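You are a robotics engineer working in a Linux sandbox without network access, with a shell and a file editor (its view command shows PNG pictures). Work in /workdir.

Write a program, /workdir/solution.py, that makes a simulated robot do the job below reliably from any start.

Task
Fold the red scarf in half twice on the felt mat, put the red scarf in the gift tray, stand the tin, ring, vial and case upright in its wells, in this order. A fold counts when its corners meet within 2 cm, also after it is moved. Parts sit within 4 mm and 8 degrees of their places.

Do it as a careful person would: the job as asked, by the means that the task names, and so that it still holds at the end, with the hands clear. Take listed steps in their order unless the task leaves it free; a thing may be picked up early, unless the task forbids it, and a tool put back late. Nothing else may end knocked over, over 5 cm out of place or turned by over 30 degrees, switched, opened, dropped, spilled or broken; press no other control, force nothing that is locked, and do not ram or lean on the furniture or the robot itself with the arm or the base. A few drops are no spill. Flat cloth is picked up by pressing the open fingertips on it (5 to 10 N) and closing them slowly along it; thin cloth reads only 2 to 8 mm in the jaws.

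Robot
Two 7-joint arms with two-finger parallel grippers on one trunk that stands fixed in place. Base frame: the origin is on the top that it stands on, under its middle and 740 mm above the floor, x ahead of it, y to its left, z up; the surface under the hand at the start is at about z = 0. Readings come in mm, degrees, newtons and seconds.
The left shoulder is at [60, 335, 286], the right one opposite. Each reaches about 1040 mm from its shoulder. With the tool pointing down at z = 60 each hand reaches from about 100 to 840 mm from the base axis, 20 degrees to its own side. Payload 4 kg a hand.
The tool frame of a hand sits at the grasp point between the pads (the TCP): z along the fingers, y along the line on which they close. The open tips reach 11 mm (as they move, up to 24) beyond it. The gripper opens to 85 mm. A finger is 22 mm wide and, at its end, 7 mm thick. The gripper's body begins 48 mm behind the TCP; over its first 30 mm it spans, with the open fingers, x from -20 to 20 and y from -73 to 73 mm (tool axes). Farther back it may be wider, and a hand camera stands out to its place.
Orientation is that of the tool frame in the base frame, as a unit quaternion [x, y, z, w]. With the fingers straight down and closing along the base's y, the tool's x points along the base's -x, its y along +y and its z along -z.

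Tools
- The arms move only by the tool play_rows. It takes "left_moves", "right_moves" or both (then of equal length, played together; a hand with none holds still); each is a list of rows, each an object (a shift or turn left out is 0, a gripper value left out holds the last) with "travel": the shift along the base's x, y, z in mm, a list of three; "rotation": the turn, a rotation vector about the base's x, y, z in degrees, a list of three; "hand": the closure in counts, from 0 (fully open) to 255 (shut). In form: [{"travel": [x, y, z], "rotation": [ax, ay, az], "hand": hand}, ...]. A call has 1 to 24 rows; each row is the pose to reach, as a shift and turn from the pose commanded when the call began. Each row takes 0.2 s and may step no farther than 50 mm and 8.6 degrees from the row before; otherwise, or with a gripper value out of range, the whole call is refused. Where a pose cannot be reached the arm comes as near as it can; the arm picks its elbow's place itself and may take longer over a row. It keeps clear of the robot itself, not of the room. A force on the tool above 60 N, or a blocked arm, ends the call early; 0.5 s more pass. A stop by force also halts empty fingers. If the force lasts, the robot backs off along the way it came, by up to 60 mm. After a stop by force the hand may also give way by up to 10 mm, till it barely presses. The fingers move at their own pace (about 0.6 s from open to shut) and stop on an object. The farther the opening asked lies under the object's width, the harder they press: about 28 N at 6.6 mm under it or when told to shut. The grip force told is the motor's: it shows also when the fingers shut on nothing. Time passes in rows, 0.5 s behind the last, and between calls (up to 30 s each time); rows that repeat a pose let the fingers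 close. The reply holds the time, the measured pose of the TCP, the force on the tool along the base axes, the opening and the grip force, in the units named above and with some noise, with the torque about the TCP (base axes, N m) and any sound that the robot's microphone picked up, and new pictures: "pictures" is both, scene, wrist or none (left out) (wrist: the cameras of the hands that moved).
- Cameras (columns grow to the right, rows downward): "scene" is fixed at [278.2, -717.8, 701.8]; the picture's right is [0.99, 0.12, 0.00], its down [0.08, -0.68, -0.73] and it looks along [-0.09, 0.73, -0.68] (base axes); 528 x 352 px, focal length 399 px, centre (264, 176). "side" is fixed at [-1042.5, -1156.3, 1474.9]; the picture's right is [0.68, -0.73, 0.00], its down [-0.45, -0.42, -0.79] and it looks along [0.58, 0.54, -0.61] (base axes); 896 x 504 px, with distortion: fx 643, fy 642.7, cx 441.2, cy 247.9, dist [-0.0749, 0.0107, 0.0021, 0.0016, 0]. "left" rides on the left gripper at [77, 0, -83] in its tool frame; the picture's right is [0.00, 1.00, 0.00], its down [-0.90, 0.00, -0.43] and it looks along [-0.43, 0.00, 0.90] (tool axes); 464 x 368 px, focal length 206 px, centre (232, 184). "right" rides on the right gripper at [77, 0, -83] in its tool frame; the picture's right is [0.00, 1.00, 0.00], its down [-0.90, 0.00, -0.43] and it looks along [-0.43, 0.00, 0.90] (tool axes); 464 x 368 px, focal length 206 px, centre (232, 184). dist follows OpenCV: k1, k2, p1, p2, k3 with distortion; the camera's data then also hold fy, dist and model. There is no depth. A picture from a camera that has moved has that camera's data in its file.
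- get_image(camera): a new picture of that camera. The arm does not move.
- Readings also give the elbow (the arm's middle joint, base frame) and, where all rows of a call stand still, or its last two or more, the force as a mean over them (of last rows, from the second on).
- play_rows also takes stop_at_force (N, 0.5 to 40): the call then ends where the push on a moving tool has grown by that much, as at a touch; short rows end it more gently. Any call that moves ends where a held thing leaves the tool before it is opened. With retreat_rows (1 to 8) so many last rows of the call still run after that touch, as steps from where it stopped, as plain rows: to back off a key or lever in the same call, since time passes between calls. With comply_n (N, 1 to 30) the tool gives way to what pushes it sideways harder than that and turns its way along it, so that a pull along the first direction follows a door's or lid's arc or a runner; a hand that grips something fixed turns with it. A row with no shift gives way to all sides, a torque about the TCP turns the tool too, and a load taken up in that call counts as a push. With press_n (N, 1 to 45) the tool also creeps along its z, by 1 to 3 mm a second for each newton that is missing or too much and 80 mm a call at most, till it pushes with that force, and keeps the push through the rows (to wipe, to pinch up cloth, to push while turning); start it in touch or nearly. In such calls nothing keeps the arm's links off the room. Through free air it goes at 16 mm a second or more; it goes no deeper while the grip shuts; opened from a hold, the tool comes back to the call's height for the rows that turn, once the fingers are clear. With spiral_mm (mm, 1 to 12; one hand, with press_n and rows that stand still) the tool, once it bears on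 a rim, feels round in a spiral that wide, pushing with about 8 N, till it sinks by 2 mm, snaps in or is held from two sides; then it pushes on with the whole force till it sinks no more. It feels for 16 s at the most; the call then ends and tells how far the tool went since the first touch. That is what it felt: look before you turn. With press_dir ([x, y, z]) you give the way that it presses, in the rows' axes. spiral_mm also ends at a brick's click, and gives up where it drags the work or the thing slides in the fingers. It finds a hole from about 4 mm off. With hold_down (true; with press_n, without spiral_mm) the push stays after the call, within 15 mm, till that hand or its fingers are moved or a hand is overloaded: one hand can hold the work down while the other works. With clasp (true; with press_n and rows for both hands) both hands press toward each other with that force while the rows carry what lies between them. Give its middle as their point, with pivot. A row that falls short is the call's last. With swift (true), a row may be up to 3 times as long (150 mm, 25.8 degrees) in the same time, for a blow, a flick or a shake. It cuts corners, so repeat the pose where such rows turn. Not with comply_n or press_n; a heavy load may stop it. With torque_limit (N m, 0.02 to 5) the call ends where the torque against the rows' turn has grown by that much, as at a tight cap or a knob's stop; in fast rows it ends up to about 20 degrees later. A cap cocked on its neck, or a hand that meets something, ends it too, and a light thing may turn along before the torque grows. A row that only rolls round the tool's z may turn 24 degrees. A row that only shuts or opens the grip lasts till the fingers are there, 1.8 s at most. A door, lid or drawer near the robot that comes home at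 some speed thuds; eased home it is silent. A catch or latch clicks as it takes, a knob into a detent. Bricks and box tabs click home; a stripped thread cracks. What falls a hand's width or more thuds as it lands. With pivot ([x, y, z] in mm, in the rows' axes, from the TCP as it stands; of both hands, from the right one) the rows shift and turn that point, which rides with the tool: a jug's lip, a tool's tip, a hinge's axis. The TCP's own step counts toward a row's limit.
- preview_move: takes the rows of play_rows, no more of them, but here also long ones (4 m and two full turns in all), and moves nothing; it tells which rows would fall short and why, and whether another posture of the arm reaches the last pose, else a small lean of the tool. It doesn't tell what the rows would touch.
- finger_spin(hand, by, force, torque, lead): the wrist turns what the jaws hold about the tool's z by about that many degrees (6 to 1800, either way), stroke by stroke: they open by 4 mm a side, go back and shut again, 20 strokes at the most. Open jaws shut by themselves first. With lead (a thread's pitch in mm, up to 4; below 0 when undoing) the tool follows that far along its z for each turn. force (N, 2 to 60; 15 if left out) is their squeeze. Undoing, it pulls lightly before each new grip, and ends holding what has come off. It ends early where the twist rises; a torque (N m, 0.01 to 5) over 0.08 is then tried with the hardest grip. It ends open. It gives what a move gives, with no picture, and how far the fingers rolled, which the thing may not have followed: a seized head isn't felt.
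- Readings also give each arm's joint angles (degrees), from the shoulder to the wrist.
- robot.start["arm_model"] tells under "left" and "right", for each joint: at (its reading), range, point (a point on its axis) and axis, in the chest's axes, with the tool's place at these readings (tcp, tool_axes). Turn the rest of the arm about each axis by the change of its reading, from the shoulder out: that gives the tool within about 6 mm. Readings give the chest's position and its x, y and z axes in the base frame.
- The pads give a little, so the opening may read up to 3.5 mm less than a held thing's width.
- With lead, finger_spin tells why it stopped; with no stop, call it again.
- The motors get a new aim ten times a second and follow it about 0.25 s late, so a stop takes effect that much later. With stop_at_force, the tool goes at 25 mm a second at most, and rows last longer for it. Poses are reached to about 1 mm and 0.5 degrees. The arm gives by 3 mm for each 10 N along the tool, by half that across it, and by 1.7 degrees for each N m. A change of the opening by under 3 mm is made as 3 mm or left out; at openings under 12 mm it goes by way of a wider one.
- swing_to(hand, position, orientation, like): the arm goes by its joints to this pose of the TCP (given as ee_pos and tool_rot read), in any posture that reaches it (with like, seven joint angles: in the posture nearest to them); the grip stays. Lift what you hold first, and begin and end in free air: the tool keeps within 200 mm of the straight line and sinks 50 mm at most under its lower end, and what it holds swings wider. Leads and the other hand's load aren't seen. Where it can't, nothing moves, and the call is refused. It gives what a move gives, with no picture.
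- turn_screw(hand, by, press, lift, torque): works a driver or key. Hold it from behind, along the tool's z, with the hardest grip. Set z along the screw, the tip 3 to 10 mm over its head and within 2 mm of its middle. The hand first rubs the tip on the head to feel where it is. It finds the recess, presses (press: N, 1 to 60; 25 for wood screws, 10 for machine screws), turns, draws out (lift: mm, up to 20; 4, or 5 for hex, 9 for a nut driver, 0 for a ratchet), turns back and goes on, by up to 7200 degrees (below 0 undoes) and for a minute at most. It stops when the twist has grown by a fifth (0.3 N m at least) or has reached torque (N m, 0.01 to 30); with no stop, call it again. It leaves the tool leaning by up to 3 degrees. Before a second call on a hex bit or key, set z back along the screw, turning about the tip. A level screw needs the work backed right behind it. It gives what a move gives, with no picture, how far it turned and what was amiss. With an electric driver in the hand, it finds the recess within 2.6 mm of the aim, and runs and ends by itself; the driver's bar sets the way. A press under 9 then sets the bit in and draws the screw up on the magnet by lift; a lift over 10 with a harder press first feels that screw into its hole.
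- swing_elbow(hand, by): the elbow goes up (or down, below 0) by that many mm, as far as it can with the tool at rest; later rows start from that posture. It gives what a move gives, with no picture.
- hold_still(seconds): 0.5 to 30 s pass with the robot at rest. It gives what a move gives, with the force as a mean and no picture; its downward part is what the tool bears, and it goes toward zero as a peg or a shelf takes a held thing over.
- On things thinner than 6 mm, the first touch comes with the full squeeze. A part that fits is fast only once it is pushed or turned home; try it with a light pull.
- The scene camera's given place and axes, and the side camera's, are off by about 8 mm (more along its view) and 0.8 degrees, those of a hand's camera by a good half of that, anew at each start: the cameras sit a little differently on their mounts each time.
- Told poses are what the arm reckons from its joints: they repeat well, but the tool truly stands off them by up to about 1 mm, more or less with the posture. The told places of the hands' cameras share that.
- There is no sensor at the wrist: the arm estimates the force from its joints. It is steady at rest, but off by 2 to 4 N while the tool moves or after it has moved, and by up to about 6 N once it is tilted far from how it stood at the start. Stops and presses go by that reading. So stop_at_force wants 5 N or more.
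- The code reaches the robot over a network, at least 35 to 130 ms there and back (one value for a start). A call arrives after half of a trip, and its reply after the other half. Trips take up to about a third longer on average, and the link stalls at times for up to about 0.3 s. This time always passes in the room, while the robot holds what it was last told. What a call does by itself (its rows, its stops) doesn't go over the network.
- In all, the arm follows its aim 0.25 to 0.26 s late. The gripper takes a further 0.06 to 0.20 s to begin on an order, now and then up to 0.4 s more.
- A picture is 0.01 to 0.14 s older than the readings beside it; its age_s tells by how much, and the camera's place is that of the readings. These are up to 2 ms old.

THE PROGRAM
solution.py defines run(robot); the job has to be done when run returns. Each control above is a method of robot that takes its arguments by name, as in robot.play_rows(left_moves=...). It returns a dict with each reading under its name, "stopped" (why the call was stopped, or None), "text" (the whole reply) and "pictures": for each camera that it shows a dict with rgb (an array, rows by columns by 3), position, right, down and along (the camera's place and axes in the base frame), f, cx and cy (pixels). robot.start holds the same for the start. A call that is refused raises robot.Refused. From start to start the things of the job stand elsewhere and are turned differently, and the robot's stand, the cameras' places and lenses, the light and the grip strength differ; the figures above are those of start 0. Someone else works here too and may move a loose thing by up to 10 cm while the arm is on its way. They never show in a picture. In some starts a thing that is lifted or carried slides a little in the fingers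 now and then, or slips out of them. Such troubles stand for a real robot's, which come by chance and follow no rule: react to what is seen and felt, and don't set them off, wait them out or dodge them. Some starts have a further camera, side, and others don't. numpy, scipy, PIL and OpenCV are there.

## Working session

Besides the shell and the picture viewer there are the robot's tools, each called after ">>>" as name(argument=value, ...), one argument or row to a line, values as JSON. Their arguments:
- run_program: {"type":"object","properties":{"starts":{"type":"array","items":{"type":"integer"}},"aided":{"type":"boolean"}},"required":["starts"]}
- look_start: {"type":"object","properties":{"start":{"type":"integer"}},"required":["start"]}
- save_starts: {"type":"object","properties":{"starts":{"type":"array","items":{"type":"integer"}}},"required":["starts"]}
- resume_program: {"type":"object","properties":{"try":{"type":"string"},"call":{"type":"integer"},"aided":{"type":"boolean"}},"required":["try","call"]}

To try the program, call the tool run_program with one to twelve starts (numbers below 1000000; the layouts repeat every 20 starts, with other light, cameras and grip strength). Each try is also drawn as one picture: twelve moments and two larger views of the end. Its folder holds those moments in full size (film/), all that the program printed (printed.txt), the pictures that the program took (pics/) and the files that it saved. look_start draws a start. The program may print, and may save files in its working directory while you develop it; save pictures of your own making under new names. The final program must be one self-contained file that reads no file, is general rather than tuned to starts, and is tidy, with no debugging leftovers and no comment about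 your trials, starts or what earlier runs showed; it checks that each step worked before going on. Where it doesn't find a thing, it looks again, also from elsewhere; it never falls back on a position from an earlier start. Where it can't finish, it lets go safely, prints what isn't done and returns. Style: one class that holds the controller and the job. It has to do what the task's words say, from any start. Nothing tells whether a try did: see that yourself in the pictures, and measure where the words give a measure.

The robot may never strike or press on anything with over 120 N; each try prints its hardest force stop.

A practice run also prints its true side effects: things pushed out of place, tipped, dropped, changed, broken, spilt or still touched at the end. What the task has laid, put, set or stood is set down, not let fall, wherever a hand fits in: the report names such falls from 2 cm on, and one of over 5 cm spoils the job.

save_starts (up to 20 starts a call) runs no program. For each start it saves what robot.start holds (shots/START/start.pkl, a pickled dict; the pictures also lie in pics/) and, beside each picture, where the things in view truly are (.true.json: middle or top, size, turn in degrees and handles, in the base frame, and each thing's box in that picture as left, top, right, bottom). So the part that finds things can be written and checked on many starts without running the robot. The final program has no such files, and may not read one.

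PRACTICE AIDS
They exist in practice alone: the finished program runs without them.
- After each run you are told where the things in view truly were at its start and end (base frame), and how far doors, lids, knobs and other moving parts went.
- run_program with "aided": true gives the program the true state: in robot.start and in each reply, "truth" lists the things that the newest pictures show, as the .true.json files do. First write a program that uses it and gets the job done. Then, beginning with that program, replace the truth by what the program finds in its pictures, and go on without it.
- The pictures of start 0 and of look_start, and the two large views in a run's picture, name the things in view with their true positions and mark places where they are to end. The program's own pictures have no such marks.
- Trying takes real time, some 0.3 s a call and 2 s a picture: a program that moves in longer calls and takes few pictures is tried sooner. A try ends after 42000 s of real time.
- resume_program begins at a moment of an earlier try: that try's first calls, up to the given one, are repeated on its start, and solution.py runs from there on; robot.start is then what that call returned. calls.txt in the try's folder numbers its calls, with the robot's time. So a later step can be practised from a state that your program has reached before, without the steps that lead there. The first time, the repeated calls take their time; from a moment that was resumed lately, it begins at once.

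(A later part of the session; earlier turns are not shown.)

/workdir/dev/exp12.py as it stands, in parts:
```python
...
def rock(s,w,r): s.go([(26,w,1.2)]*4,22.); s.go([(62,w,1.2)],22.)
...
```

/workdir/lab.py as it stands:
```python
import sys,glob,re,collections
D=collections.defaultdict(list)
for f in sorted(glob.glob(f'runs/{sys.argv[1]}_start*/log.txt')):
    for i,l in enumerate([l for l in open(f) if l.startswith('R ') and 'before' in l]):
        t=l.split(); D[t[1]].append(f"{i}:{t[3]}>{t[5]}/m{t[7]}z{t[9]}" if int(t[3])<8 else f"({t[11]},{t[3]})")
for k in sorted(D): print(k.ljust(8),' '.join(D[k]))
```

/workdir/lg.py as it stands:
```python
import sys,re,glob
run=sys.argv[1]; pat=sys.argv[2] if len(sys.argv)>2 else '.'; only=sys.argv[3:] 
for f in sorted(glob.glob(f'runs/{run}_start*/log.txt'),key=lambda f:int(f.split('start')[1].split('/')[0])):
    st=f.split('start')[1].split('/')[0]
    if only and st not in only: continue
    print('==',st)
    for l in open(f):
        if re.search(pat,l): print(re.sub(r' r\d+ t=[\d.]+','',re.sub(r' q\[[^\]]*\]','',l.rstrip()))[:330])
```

>>> run_program(
  starts=[0,20,40,60,80,100,120,140,160,180],
  aided=true,
)

```text
start 0: the program ran to its end; ended at 96 s after 60 calls; force stops 0; side effects: neckerchief is still touched; picture: runs/153_start0/film.png
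truly, at the start (base frame, mm): red scarf middle [400.0, 353.0, 3.0], its own corners [[220.0, 533.0, 3.0], [220.0, 173.0, 3.0], [580.0, 173.0, 3.0], [580.0, 533.0, 3.0]], 100% lying open; felt mat top [460.0, 373.0, 3.0], turned 90.0 degrees; gift tray top [292.0, -37.0, 4.0], turned 90.0 degrees; hair pin tin middle [81.0, -224.0, 13.0], turned -163.0 degrees; wooden scarf ring middle [187.0, -309.0, 13.0], turned 4.0 degrees; glitter vial middle [101.0, -143.0, 21.0], turned -26.0 degrees; brooch case middle [392.0, -306.0, 15.0], turned -133.0 degrees; small wicker basket middle [504.0, -78.0, 20.0], turned -91.0 degrees; gift tray middle [292.0, -77.0, 15.0], turned -90.0 degrees; bare hair stick middle [232.0, -446.0, 22.0], turned -90.0 degrees
truly, at the end (base frame, mm): red scarf middle [399.0, 352.0, 4.0], its own corners [[218.0, 520.0, 3.0], [232.0, 185.0, 4.0], [567.0, 171.0, 3.0], [578.0, 531.0, 3.0]], 94% lying open; felt mat top [460.0, 373.0, 3.0], turned 90.0 degrees; gift tray top [292.0, -37.0, 4.0], turned 90.0 degrees; hair pin tin middle [81.0, -224.0, 13.0], turned -163.0 degrees; wooden scarf ring middle [187.0, -309.0, 13.0], turned 4.0 degrees; glitter vial middle [101.0, -143.0, 21.0], turned -26.0 degrees; brooch case middle [392.0, -306.0, 15.0], turned -133.0 degrees; gift tray middle [292.0, -77.0, 15.0], turned -90.0 degrees; small wicker basket middle [504.0, -78.0, 20.0], turned -91.0 degrees; folded teal t-shirt middle [345.0, 768.0, 31.0], turned -89.0 degrees; folded teal t-shirt middle [355.0, 772.0, 10.0], turned -91.0 degrees

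start 20: the program ran to its end; ended at 87 s after 59 calls; force stops 0; side effects: neckerchief is still touched; picture: runs/153_start20/film.png
truly, at the start (base frame, mm): red scarf middle [400.0, 353.0, 3.0], its own corners [[220.0, 533.0, 3.0], [220.0, 173.0, 3.0], [580.0, 173.0, 3.0], [580.0, 533.0, 3.0]], 100% lying open; felt mat top [460.0, 373.0, 3.0], turned 90.0 degrees; gift tray top [292.0, -38.0, 4.0], turned 90.0 degrees; hair pin tin middle [81.0, -224.0, 13.0], turned -163.0 degrees; wooden scarf ring middle [187.0, -309.0, 13.0], turned 4.0 degrees; glitter vial middle [101.0, -143.0, 21.0], turned -26.0 degrees; brooch case middle [392.0, -306.0, 15.0], turned -133.0 degrees; small wicker basket middle [504.0, -79.0, 20.0], turned -91.0 degrees; gift tray middle [292.0, -78.0, 15.0], turned -90.0 degrees; hair stick pattern card middle [619.0, -645.0, 133.0], turned -90.0 degrees; bare hair stick middle [232.0, -447.0, 22.0], turned -90.0 degrees; bare hair stick middle [232.0, -485.0, 22.0], turned -90.0 degrees
truly, at the end (base frame, mm): red scarf middle [369.0, 315.0, 6.0], its own corners [[187.0, 422.0, 3.0], [235.0, 170.0, 4.0], [511.0, 160.0, 3.0], [519.0, 505.0, 3.0]], 74% lying open; felt mat top [460.0, 373.0, 3.0], turned 90.0 degrees; gift tray top [292.0, -38.0, 4.0], turned 90.0 degrees; hair pin tin middle [81.0, -224.0, 13.0], turned -163.0 degrees; wooden scarf ring middle [187.0, -309.0, 13.0], turned 4.0 degrees; glitter vial middle [101.0, -143.0, 21.0], turned -26.0 degrees; brooch case middle [392.0, -306.0, 15.0], turned -133.0 degrees; gift tray middle [292.0, -78.0, 15.0], turned -90.0 degrees; small wicker basket middle [504.0, -79.0, 20.0], turned -91.0 degrees; folded teal t-shirt middle [345.0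, 768.0, 31.0], turned -89.0 degrees; folded teal t-shirt middle [355.0, 772.0, 10.0], turned -91.0 degrees

start 40: the program ran to its end; ended at 87 s after 59 calls; force stops 0; side effects: neckerchief is still touched; picture: runs/153_start40/film.png
truly, at the start (base frame, mm): red scarf middle [400.0, 353.0, 3.0], its own corners [[220.0, 533.0, 3.0], [220.0, 173.0, 3.0], [580.0, 173.0, 3.0], [580.0, 533.0, 3.0]], 100% lying open; felt mat top [460.0, 373.0, 3.0], turned 90.0 degrees; gift tray top [292.0, -37.0, 4.0], turned 90.0 degrees; hair pin tin middle [81.0, -224.0, 13.0], turned -163.0 degrees; wooden scarf ring middle [187.0, -309.0, 13.0], turned 4.0 degrees; glitter vial middle [101.0, -143.0, 21.0], turned -26.0 degrees; brooch case middle [392.0, -306.0, 15.0], turned -133.0 degrees; small wicker basket middle [504.0, -78.0, 20.0], turned -91.0 degrees; gift tray middle [292.0, -77.0, 15.0], turned -90.0 degrees
truly, at the end (base frame, mm): red scarf middle [400.0, 352.0, 3.0], its own corners [[219.0, 529.0, 3.0], [230.0, 173.0, 6.0], [576.0, 171.0, 3.0], [579.0, 531.0, 3.0]], 100% lying open; felt mat top [460.0, 373.0, 3.0], turned 90.0 degrees; gift tray top [292.0, -37.0, 4.0], turned 90.0 degrees; hair pin tin middle [81.0, -224.0, 13.0], turned -163.0 degrees; wooden scarf ring middle [187.0, -309.0, 13.0], turned 4.0 degrees; glitter vial middle [101.0, -143.0, 21.0], turned -26.0 degrees; brooch case middle [392.0, -306.0, 15.0], turned -133.0 degrees; gift tray middle [292.0, -77.0, 15.0], turned -90.0 degrees; small wicker basket middle [504.0, -78.0, 20.0], turned -91.0 degrees; folded teal t-shirt middle [345.0, 768.0, 31.0], turned -89.0 degrees; folded teal t-shirt middle [355.0, 772.0, 10.0], turned -91.0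 degrees

start 60: the program ran to its end; ended at 91 s after 59 calls; force stops 0; side effects: neckerchief is still touched; picture: runs/153_start60/film.png
truly, at the start (base frame, mm): red scarf middle [400.0, 353.0, 3.0], its own corners [[220.0, 533.0, 3.0], [220.0, 173.0, 3.0], [580.0, 173.0, 3.0], [580.0, 533.0, 3.0]], 100% lying open; felt mat top [460.0, 373.0, 3.0], turned 90.0 degrees; gift tray top [292.0, -38.0, 4.0], turned 90.0 degrees; hair pin tin middle [81.0, -224.0, 13.0], turned -163.0 degrees; wooden scarf ring middle [187.0, -309.0, 13.0], turned 4.0 degrees; glitter vial middle [101.0, -143.0, 21.0], turned -26.0 degrees; brooch case middle [392.0, -306.0, 15.0], turned -133.0 degrees; small wicker basket middle [504.0, -79.0, 20.0], turned -91.0 degrees; gift tray middle [292.0, -78.0, 15.0], turned -90.0 degrees; hair stick pattern card middle [619.0, -645.0, 133.0], turned -90.0 degrees; bare hair stick middle [232.0, -447.0, 22.0], turned -90.0 degrees; bare hair stick middle [232.0, -485.0, 22.0], turned -90.0 degrees; stick rest middle [210.0, -485.0, 11.0], turned -90.0 degrees
truly, at the end (base frame, mm): red scarf middle [346.0, 304.0, 4.0], its own corners [[155.0, 454.0, 0.0], [230.0, 183.0, 4.0], [520.0, 136.0, 3.0], [513.0, 493.0, 3.0]], 91% lying open; felt mat top [460.0, 373.0, 3.0], turned 90.0 degrees; gift tray top [292.0, -38.0, 4.0], turned 90.0 degrees; hair pin tin middle [81.0, -224.0, 13.0], turned -163.0 degrees; wooden scarf ring middle [187.0, -309.0, 13.0], turned 4.0 degrees; glitter vial middle [101.0, -143.0, 21.0], turned -26.0 degrees; brooch case middle [392.0, -306.0, 15.0], turned -133.0 degrees; gift tray middle [292.0, -78.0, 15.0], turned -90.0 degrees; small wicker basket middle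 [504.0, -79.0, 20.0], turned -91.0 degrees; folded teal t-shirt middle [345.0, 768.0, 31.0], turned -89.0 degrees; folded teal t-shirt middle [355.0, 772.0, 10.0], turned -91.0 degrees

start 80: the program ran to its end; ended at 95 s after 60 calls; force stops 0; side effects: neckerchief is still touched; picture: runs/153_start80/film.png
truly, at the start (base frame, mm): red scarf middle [400.0, 353.0, 3.0], its own corners [[220.0, 533.0, 3.0], [220.0, 173.0, 3.0], [580.0, 173.0, 3.0], [580.0, 533.0, 3.0]], 100% lying open; felt mat top [460.0, 373.0, 3.0], turned 90.0 degrees; gift tray top [292.0, -37.0, 4.0], turned 90.0 degrees; hair pin tin middle [81.0, -224.0, 13.0], turned -163.0 degrees; wooden scarf ring middle [187.0, -309.0, 13.0], turned 4.0 degrees; glitter vial middle [101.0, -143.0, 21.0], turned -26.0 degrees; brooch case middle [392.0, -306.0, 15.0], turned -133.0 degrees; small wicker basket middle [504.0, -78.0, 20.0], turned -91.0 degrees; gift tray middle [292.0, -77.0, 15.0], turned -90.0 degrees; bare hair stick middle [232.0, -446.0, 22.0], turned -90.0 degrees
truly, at the end (base frame, mm): red scarf middle [370.0, 328.0, 7.0], its own corners [[201.0, 449.0, 3.0], [255.0, 206.0, 6.0], [494.0, 173.0, 3.0], [554.0, 475.0, 3.0]], 69% lying open; felt mat top [460.0, 373.0, 3.0], turned 90.0 degrees; gift tray top [292.0, -37.0, 4.0], turned 90.0 degrees; hair pin tin middle [81.0, -224.0, 13.0], turned -163.0 degrees; wooden scarf ring middle [187.0, -309.0, 13.0], turned 4.0 degrees; glitter vial middle [101.0, -143.0, 21.0], turned -26.0 degrees; brooch case middle [392.0, -306.0, 15.0], turned -133.0 degrees; gift tray middle [292.0, -77.0, 15.0], turned -90.0 degrees; small wicker basket middle [504.0, -78.0, 20.0], turned -91.0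 degrees; folded teal t-shirt middle [345.0, 768.0, 31.0], turned -89.0 degrees; folded teal t-shirt middle [355.0, 772.0, 10.0], turned -91.0 degrees

start 100: the program ran to its end; ended at 89 s after 58 calls; force stops 0; side effects: neckerchief is still touched; picture: runs/153_start100/film.png
truly, at the start (base frame, mm): red scarf middle [400.0, 353.0, 3.0], its own corners [[220.0, 533.0, 3.0], [220.0, 173.0, 3.0], [580.0, 173.0, 3.0], [580.0, 533.0, 3.0]], 100% lying open; felt mat top [460.0, 373.0, 3.0], turned 90.0 degrees; gift tray top [292.0, -37.0, 4.0], turned 90.0 degrees; hair pin tin middle [81.0, -224.0, 13.0], turned -163.0 degrees; wooden scarf ring middle [187.0, -309.0, 13.0], turned 4.0 degrees; glitter vial middle [101.0, -143.0, 21.0], turned -26.0 degrees; brooch case middle [392.0, -306.0, 15.0], turned -133.0 degrees; small wicker basket middle [504.0, -78.0, 20.0], turned -91.0 degrees; gift tray middle [292.0, -77.0, 15.0], turned -90.0 degrees
truly, at the end (base frame, mm): red scarf middle [329.0, 292.0, 7.0], its own corners [[129.0, 392.0, 0.0], [221.0, 174.0, 11.0], [498.0, 149.0, 3.0], [473.0, 495.0, 3.0]], 79% lying open; felt mat top [460.0, 373.0, 3.0], turned 90.0 degrees; gift tray top [292.0, -37.0, 4.0], turned 90.0 degrees; hair pin tin middle [81.0, -224.0, 13.0], turned -163.0 degrees; wooden scarf ring middle [187.0, -309.0, 13.0], turned 4.0 degrees; glitter vial middle [101.0, -143.0, 21.0], turned -26.0 degrees; brooch case middle [392.0, -306.0, 15.0], turned -133.0 degrees; gift tray middle [292.0, -77.0, 15.0], turned -90.0 degrees; small wicker basket middle [504.0, -78.0, 20.0], turned -91.0 degrees; folded teal t-shirt middle [345.0, 768.0, 31.0], turned -89.0 degrees; folded teal t-shirt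 middle [355.0, 772.0, 10.0], turned -91.0 degrees

start 120: the program ran to its end; ended at 93 s after 61 calls; force stops 0; side effects: neckerchief is still touched; picture: runs/153_start120/film.png
truly, at the start (base frame, mm): red scarf middle [400.0, 353.0, 3.0], its own corners [[220.0, 533.0, 3.0], [220.0, 173.0, 3.0], [580.0, 173.0, 3.0], [580.0, 533.0, 3.0]], 100% lying open; felt mat top [460.0, 373.0, 3.0], turned 90.0 degrees; gift tray top [292.0, -37.0, 4.0], turned 90.0 degrees; hair pin tin middle [81.0, -224.0, 13.0], turned -163.0 degrees; wooden scarf ring middle [187.0, -309.0, 13.0], turned 4.0 degrees; glitter vial middle [101.0, -143.0, 21.0], turned -26.0 degrees; brooch case middle [392.0, -306.0, 15.0], turned -133.0 degrees; small wicker basket middle [504.0, -78.0, 20.0], turned -91.0 degrees; gift tray middle [292.0, -77.0, 15.0], turned -90.0 degrees; bare hair stick middle [232.0, -446.0, 22.0], turned -90.0 degrees
truly, at the end (base frame, mm): red scarf middle [401.0, 353.0, 3.0], its own corners [[221.0, 527.0, 3.0], [228.0, 185.0, 7.0], [575.0, 172.0, 3.0], [579.0, 532.0, 3.0]], 98% lying open; felt mat top [460.0, 373.0, 3.0], turned 90.0 degrees; gift tray top [292.0, -37.0, 4.0], turned 90.0 degrees; hair pin tin middle [81.0, -224.0, 13.0], turned -163.0 degrees; wooden scarf ring middle [187.0, -309.0, 13.0], turned 4.0 degrees; glitter vial middle [101.0, -143.0, 21.0], turned -26.0 degrees; brooch case middle [392.0, -306.0, 15.0], turned -133.0 degrees; gift tray middle [292.0, -77.0, 15.0], turned -90.0 degrees; small wicker basket middle [504.0, -78.0, 20.0], turned -91.0 degrees; folded teal t-shirt middle [345.0, 768.0, 31.0], turned -89.0 degrees; folded teal t-shirt middle [355.0, 772.0, 10.0],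 turned -91.0 degrees

start 140: the program ran to its end; ended at 89 s after 61 calls; force stops 0; side effects: neckerchief is still touched; picture: runs/153_start140/film.png
truly, at the start (base frame, mm): red scarf middle [400.0, 353.0, 3.0], its own corners [[220.0, 533.0, 3.0], [220.0, 173.0, 3.0], [580.0, 173.0, 3.0], [580.0, 533.0, 3.0]], 100% lying open; felt mat top [460.0, 373.0, 3.0], turned 90.0 degrees; gift tray top [292.0, -37.0, 4.0], turned 90.0 degrees; hair pin tin middle [81.0, -224.0, 13.0], turned -163.0 degrees; wooden scarf ring middle [187.0, -309.0, 13.0], turned 4.0 degrees; glitter vial middle [101.0, -143.0, 21.0], turned -26.0 degrees; brooch case middle [392.0, -306.0, 15.0], turned -133.0 degrees; small wicker basket middle [504.0, -78.0, 20.0], turned -91.0 degrees; gift tray middle [292.0, -77.0, 15.0], turned -90.0 degrees; bare hair stick middle [232.0, -446.0, 22.0], turned -90.0 degrees
truly, at the end (base frame, mm): red scarf middle [397.0, 348.0, 4.0], its own corners [[204.0, 496.0, 3.0], [275.0, 204.0, 10.0], [572.0, 178.0, 3.0], [562.0, 538.0, 3.0]], 91% lying open; felt mat top [460.0, 373.0, 3.0], turned 90.0 degrees; gift tray top [292.0, -37.0, 4.0], turned 90.0 degrees; hair pin tin middle [81.0, -224.0, 13.0], turned -163.0 degrees; wooden scarf ring middle [187.0, -309.0, 13.0], turned 4.0 degrees; glitter vial middle [101.0, -143.0, 21.0], turned -26.0 degrees; brooch case middle [392.0, -306.0, 15.0], turned -133.0 degrees; gift tray middle [292.0, -77.0, 15.0], turned -90.0 degrees; small wicker basket middle [504.0, -78.0, 20.0], turned -91.0 degrees; folded teal t-shirt middle [345.0, 768.0, 31.0], turned -89.0 degrees; folded teal t-shirt middle [355.0, 772.0, 10.0], turned -91.0 degrees

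start 160: the program ran to its end; ended at 90 s after 59 calls; force stops 0; side effects: neckerchief is still touched; picture: runs/153_start160/film.png
truly, at the start (base frame, mm): red scarf middle [400.0, 353.0, 3.0], its own corners [[220.0, 533.0, 3.0], [220.0, 173.0, 3.0], [580.0, 173.0, 3.0], [580.0, 533.0, 3.0]], 100% lying open; felt mat top [460.0, 373.0, 3.0], turned 90.0 degrees; gift tray top [292.0, -37.0, 4.0], turned 90.0 degrees; hair pin tin middle [81.0, -224.0, 13.0], turned -163.0 degrees; wooden scarf ring middle [187.0, -309.0, 13.0], turned 4.0 degrees; glitter vial middle [101.0, -143.0, 21.0], turned -26.0 degrees; brooch case middle [392.0, -306.0, 15.0], turned -133.0 degrees; small wicker basket middle [504.0, -78.0, 20.0], turned -91.0 degrees; gift tray middle [292.0, -77.0, 15.0], turned -90.0 degrees
truly, at the end (base frame, mm): red scarf middle [338.0, 295.0, 5.0], its own corners [[181.0, 432.0, 3.0], [234.0, 189.0, 3.0], [497.0, 150.0, 3.0], [472.0, 487.0, 3.0]], 73% lying open; felt mat top [460.0, 373.0, 3.0], turned 90.0 degrees; gift tray top [292.0, -37.0, 4.0], turned 90.0 degrees; hair pin tin middle [81.0, -224.0, 13.0], turned -163.0 degrees; wooden scarf ring middle [187.0, -309.0, 13.0], turned 4.0 degrees; glitter vial middle [101.0, -143.0, 21.0], turned -26.0 degrees; brooch case middle [392.0, -306.0, 15.0], turned -133.0 degrees; gift tray middle [292.0, -77.0, 15.0], turned -90.0 degrees; small wicker basket middle [504.0, -78.0, 20.0], turned -91.0 degrees; folded teal t-shirt middle [345.0, 768.0, 31.0], turned -89.0 degrees; folded teal t-shirt middle [355.0, 772.0, 10.0], turned -91.0 degrees

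start 180: the program ran to its end; ended at 90 s after 60 calls; force stops 0; side effects: neckerchief is still touched; picture: runs/153_start180/film.png
truly, at the start (base frame, mm): red scarf middle [400.0, 353.0, 3.0], its own corners [[220.0, 533.0, 3.0], [220.0, 173.0, 3.0], [580.0, 173.0, 3.0], [580.0, 533.0, 3.0]], 100% lying open; felt mat top [460.0, 373.0, 3.0], turned 90.0 degrees; gift tray top [292.0, -38.0, 4.0], turned 90.0 degrees; hair pin tin middle [81.0, -224.0, 13.0], turned -163.0 degrees; wooden scarf ring middle [187.0, -309.0, 13.0], turned 4.0 degrees; glitter vial middle [101.0, -143.0, 21.0], turned -26.0 degrees; brooch case middle [392.0, -306.0, 15.0], turned -133.0 degrees; small wicker basket middle [504.0, -79.0, 20.0], turned -91.0 degrees; gift tray middle [292.0, -78.0, 15.0], turned -90.0 degrees
truly, at the end (base frame, mm): red scarf middle [393.0, 347.0, 9.0], its own corners [[214.0, 501.0, 3.0], [220.0, 185.0, 26.0], [545.0, 167.0, 3.0], [572.0, 525.0, 3.0]], 89% lying open; felt mat top [460.0, 373.0, 3.0], turned 90.0 degrees; gift tray top [292.0, -38.0, 4.0], turned 90.0 degrees; hair pin tin middle [81.0, -224.0, 13.0], turned -163.0 degrees; wooden scarf ring middle [187.0, -309.0, 13.0], turned 4.0 degrees; glitter vial middle [101.0, -143.0, 21.0], turned -26.0 degrees; brooch case middle [392.0, -306.0, 15.0], turned -133.0 degrees; gift tray middle [292.0, -78.0, 15.0], turned -90.0 degrees; small wicker basket middle [504.0, -79.0, 20.0], turned -91.0 degrees; folded teal t-shirt middle [345.0, 768.0, 31.0], turned -89.0 degrees; folded teal t-shirt middle [355.0, 772.0, 10.0], turned -91.0 degrees
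```

```bash
cd /workdir && python3 lab.py 153
```

```text
hop4r3   1:3>3/m59z3 2:3>3/m59z3 (38,33) 0:3>16/m59z3 (27,32)
hop8     (15,24) (39,42) (13,26) 0:3>14/m39z3 (8,19)
hop8r3   (17,21) (10,19) (9,21) 0:3>3/m38z3 (11,22)
lat      (5,22) 0:3>3/m63z3 (5,20) (13,22) (30,34)
none     0:3>3/m59z3 1:3>3/m57z3 (34,35) (21,35) (27,28)
pinch    (20,28) (37,43) (7,23) (11,20) 0:3>24/m49z3
rock     (7,20) (8,20) 0:3>33/m57z3 (11,23) (8,22)
step     (8,19) 1:3>18/m52z3 (8,24) 0:3>14/m50z3 (12,19)
swift    (18,27) 0:3>3/m58z3 (37,37) (37,23) (36,33)
twist    0:3>3/m61z3 (9,20) (8,16) (4,21) (22,24)
```

```bash
cd /workdir
ls runs/120_start49 | grep -v '^v0' | tr '\n' ' '; for r in 114 115 116 117 120 121 122 123 124 125 126; do python3 lg.py $r '^R ' | cut -c1-125; done; sed -n 13,60p dev/exp8.py | cut -c1-200
```

```text
calls.txt film film.png log.txt pics printed.txt solution.py == 49
R 49 B
R plough [[8,5],[5,1],[3,1],[0,-2]] z [6,4,4,4] max 11 top 35 op 0.22
R lifted 1 w2.4 [[-8,16],[36,-34],[-13,11],[-16,8]] z [56,7,55,55] max 83 top 84 op 0.22
== 49
R 49 A
R plough [[5,2],[7,0],[3,0],[0,-3]] z [11,4,5,11] max 10 top 42 op 0.22
R lifted 0 w1.9 [[0,2],[6,0],[-2,0],[-4,-2]] z [56,47,50,56] max 14 top 86 op 0.17
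== 51
R 51 B
R plough [[10,8],[1,-2],[-2,-4],[4,1]] z [17,4,4,6] max 21 top 41 op 0.21
R lifted 1 w1.9 [[-4,18],[32,-36],[-16,6],[-10,11]] z [66,10,53,54] max 86 top 89 op 0.22
== 51
R 51 A
R plough [[11,3],[4,-5],[0,-7],[6,-1]] z [8,4,5,7] max 15 top 39 op 0.21
R lifted 1 w1.9 [[-6,17],[34,-37],[-17,7],[-11,13]] z [58,6,55,57] max 85 top 89 op 0.21
== 49
R 49 A
R F7 run 9 w 86 r 14.8 z 4.3 a [1,-1,-1,0] l [-5,-3,1,4] z [5.0,3.0,3.0,5.0] top 29
R F20 run 6 w 86 r 4.1 z 2.1 a [4,2,2,4] l [-5,-2,1,4] z [4.0,3.0,3.0,4.0] top 30
R F20 run 31 w 86 r 3.7 z 3.2 a [1,-1,-1,1] l [-6,-3,1,4] z [6.0,3.0,3.0,4.0] top 30
R F14 run 62 w 40 r 6.5 z 4.9 a [1,-2,-1,2] l [-7,-2,1,4] z [9.0,3.0,3.0,5.0] top 44
R F12 run 99 w 5 r -0.4 z 4.8 a [1,0,-1,1] l [-7,-3,1,5] z [11.0,4.0,4.0,6.0] top 45
R lifted 0 w2.9 [[4,5],[2,0],[0,-2],[-5,-4]] z [60,53,53,55] max 14 top 94 op 0.14
== 49
R 49 B
R F10 run 5 w 66 r 18.3 z 5.5 a [1,0,-1,3] l [-5,-2,1,5] z [5.0,3.0,3.0,4.0] top 29
R hop run 14 w 68 r 18.9 z -6.2 a [13,11,13,13] l [-5,-2,1,5] z [7.0,3.0,4.0,7.0] top 30
R F18 run 38 w 68 r 19.6 z -13.9 a [17,5,23,17] l [-5,-2,3,5] z [11.0,3.0,11.0,10.0] top 36
R F14 run 67 w 50 r 12.3 z -5.6 a [7,3,20,4] l [-11,-2,4,-2] z [27.0,3.0,11.0,24.0] top 50
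R F12 run 100 w 2 r -0.8 z 4.8 a [-8,-30,1,1] l [-28,-3,2,-2] z [37.0,3.0,9.0,25.0] top 45
R lifted 1 w1.9 [[5,32],[42,-50],[-25,8],[-23,10]] z [85,3,58,74] max 122 top 92 op 0.22
== 51
R 51 A
R F7 run 8 w 86 r 15.0 z 4.2 a [0,1,-1,-1] l [-6,4,7,-1] z [4.0,3.0,4.0,4.0] top 29
R F20 run 6 w 86 r 4.1 z 2.3 a [3,3,2,2] l [-7,4,7,-2] z [4.0,3.0,3.0,3.0] top 29
R F20 run 29 w 86 r 3.6 z 3.2 a [2,0,0,-1] l [-7,4,6,-1] z [5.0,3.0,3.0,3.0] top 30
R F14 run 61 w 39 r 6.3 z 4.6 a [2,0,-1,-1] l [-7,5,7,-1] z [6.0,3.0,3.0,3.0] top 41
R F12 run 99 w 7 r -0.3 z 4.5 a [1,1,0,0] l [-7,5,7,-2] z [6.0,4.0,4.0,4.0] top 47
R lifted 0 w2.4 [[5,6],[-3,-2],[-4,-4],[2,2]] z [56,54,54,54] max 14 top 96 op 0.15
== 52
R 52 A
R F7 run 8 w 86 r 15.1 z 4.5 a [0,-1,0,0] l [2,-7,-5,3] z [5.0,3.0,3.0,4.0] top 29
R F20 run 6 w 86 r 4.2 z 2.7 a [3,2,2,2] l [1,-6,-4,3] z [4.0,3.0,3.0,3.0] top 29
R F20 run 30 w 86 r 3.8 z 3.7 a [1,-1,-1,-1] l [1,-6,-4,3] z [4.0,3.0,3.0,3.0] top 30
R F14 run 61 w 38 r 6.4 z 5.1 a [1,-1,0,1] l [2,-6,-4,4] z [5.0,3.0,3.0,3.0] top 46
R F12 run 100 w 5 r -0.2 z 4.9 a [1,2,1,1] l [1,-6,-4,4] z [6.0,4.0,4.0,4.0] top 49
R lifted 0 w2.5 [[-2,-2],[3,4],[2,2],[-4,-4]] z [54,53,53,53] max 11 top 97 op 0.13
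== 560
R 560 A
R F7 run 7 w 86 r 14.9 z 4.2 a [0,-1,-1,-1] l [1,-2,3,0] z [5.0,3.0,3.0,3.0] top 26
R F20 run 6 w 86 r 4.6 z 2.8 a [3,1,1,1] l [1,-2,2,0] z [4.0,3.0,3.0,3.0] top 26
R F20 run 31 w 86 r 4.2 z 3.7 a [0,-1,-1,0] l [1,-2,2,0] z [4.0,3.0,3.0,3.0] top 28
R F14 run 61 w 38 r 6.2 z 5.1 a [1,0,0,0] l [1,-1,3,0] z [4.0,3.0,3.0,3.0] top 29
R F12 run 90 w 5 r -1.5 z 5.4 a [1,-18,0,0] l [0,-2,3,0] z [6.0,3.0,4.0,5.0] top 33
R lifted 1 w2.0 [[-26,24],[34,-29],[18,-20],[-26,24]] z [56,3,10,54] max 97 top 82 op 0.22
== 560
R 560 C2.3
R F7 run 7 w 86 r 8.3 z 3.6 a [0,0,0,0] l [0,-2,2,-1] z [5.0,3.0,4.0,4.0] top 26
R hover e1.5 h1.2 run 15 w 85 r 9.3 z 4.0 a [1,-1,1,0] l [0,-3,1,-1] z [5.0,3.0,3.0,3.0] top 26
R down run 10 w 87 r 7.6 z 1.5 a [5,5,5,5] l [0,-3,0,-2] z [5.0,3.0,3.0,3.0] top 26
R F18 run 27 w 86 r 6.8 z 3.8 a [0,-1,0,-1] l [1,-2,1,-1] z [5.0,3.0,3.0,3.0] top 28
R F14 run 57 w 42 r 7.6 z 5.4 a [1,-1,2,1] l [0,-3,0,-2] z [6.0,3.0,4.0,4.0] top 41
R F12 run 97 w 8 r -0.0 z 4.8 a [2,-3,2,2] l [0,-2,1,0] z [7.0,3.0,5.0,5.0] top 42
R lifted 1 w2.4 [[-14,14],[42,-40],[-15,13],[-14,14]] z [56,4,54,54] max 94 top 91 op 0.21
== 560
R 560 C1.5
R F7 run 6 w 86 r 8.0 z 3.6 a [0,0,0,1] l [1,-2,2,0] z [5.0,3.0,3.0,4.0] top 26
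R hover e0.8 h0.8 run 14 w 85 r 8.6 z 3.9 a [0,0,0,0] l [1,-2,3,0] z [5.0,3.0,3.0,3.0] top 26
R down run 9 w 87 r 7.3 z 1.7 a [5,4,5,4] l [1,-2,3,1] z [5.0,3.0,3.0,3.0] top 26
R F18 run 28 w 86 r 6.7 z 3.8 a [1,-1,1,1] l [1,-2,2,0] z [5.0,3.0,4.0,4.0] top 29
R F14 run 60 w 40 r 7.7 z 5.2 a [2,-1,5,3] l [0,-2,2,0] z [8.0,3.0,5.0,7.0] top 43
R F12 run 101 w 2 r -0.2 z 5.1 a [0,-18,1,0] l [0,-1,2,0] z [8.0,3.0,7.0,8.0] top 43
R lifted 1 w2.4 [[-15,14],[46,-42],[-16,13],[-15,14]] z [55,3,54,55] max 98 top 88 op 0.21
    log('R',START,name)
    s.travel('right',start+35*UP,rot,grip=a[3]); s.move({'right':[(start+1.5*UP,rot)]}); s.press({'right':[{}]*5},segs[1][0])
    for seg in segs[1:]:
        start,rot=s.blade(a[:2],*a[2:])
        if seg[0]=='hop':
            b=S(seg[2]); pos,turn=s.blade(b[:2],*b[2:]); here=s.pos('right'); R=s.ori('right')
            up=np.array([0,0,seg[1]]); d=pos-start; rv=np.degrees((turn*rot.inv()).as_rotvec())
            s.rows({'right':[{'travel':up.tolist()}]*2+[{'travel':(up+d*f).tolist(),'rotation':(rv*f).tolist()} for f in (.5,1,1)]})
            s.rows({'right':[{}]*6},press_n=seg[3],press_dir=[0,0,-1],pictures='wrist'); a=b; state(s,corner,'hop'); continue
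        if seg[0]=='step':   # ('step',depth,w,roll,force)
            R=s.ori('right'); w=s.width('right'); y=R.apply([0,1,0]); y*=np.sign(y[:2]@inward)
            run=((s.pos('right')+R.apply(UP)*s.tip(w)-y*w/2)[:2]-corner)@inward
            a=S((run+seg[1],seg[2],seg[3])); pos,turn=s.blade(a[:2],*a[2:]); back=s.blade(*(lambda b:(b[:2],*b[2:]))(S((run-2,seg[2],seg[3]))))[0]
            s.move({'right':[(back+2*UP,turn),back+12*UP,pos+12*UP,pos+3*UP]},step=6.)
            s.rows({'right':[{}]*6},press_n=seg[4],press_dir=[0,0,-1],pictures='wrist'); state(s,corner,'step'); continue
        if seg[0]=='hover':
            z0=s.pos('right')[2]; b=S(seg[2]); pos,turn=s.blade(b[:2],*b[2:]); d=pos-start
            s.rows({'right':[{'travel':[0,0,0.3*seg[4]+seg[1]]}]*2}); e=z0+seg[1]-s.pos('right')[2]
            s.rows({'right':[{'travel':[0,0,e]}]+[{'travel':(d*f+[0,0,e]).tolist()} for f in (0,.5,1)]},pictures='wrist'); state(s,corner,'hover e%.1f h%.1f'%(e,s.pos('right')[2]-z0))
            s.rows({'right':[{}]*6},press_n=seg[3],press_dir=[0,0,-1],pictures='wrist'); a=b; state(s,corner,'down'); continue
        rows=[]
        for r in seg[1]:
            b=S(r)
            for q in np.linspace(a,b,max(1,int(np.ceil((np.abs(b-a)/(steps if len(seg)<3 else (seg[2]*.7072,)*2+steps[2:])).max())))+1)[1:]:
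                pos,turn=s.blade(q[:2],*q[2:]); rows.append({'hand':s.counts(q[3]),'travel':(pos-start).tolist(),'rotation':np.degrees((turn*rot.inv()).as_rotvec()).tolist()})
            a=b
        s.rows({'right':rows},press_n=seg[0],press_dir=[0,0,-1],pictures='wrist'); state(s,corner,'F%d'%seg[0])
    s.shut(['right']); spot=s.pos('right')
    s.move({'right':[spot+np.r_[inward*run,up] for run,up in ((3,15),(20,40),(55,55))]},step=15.); s.left_behind(spot)
```

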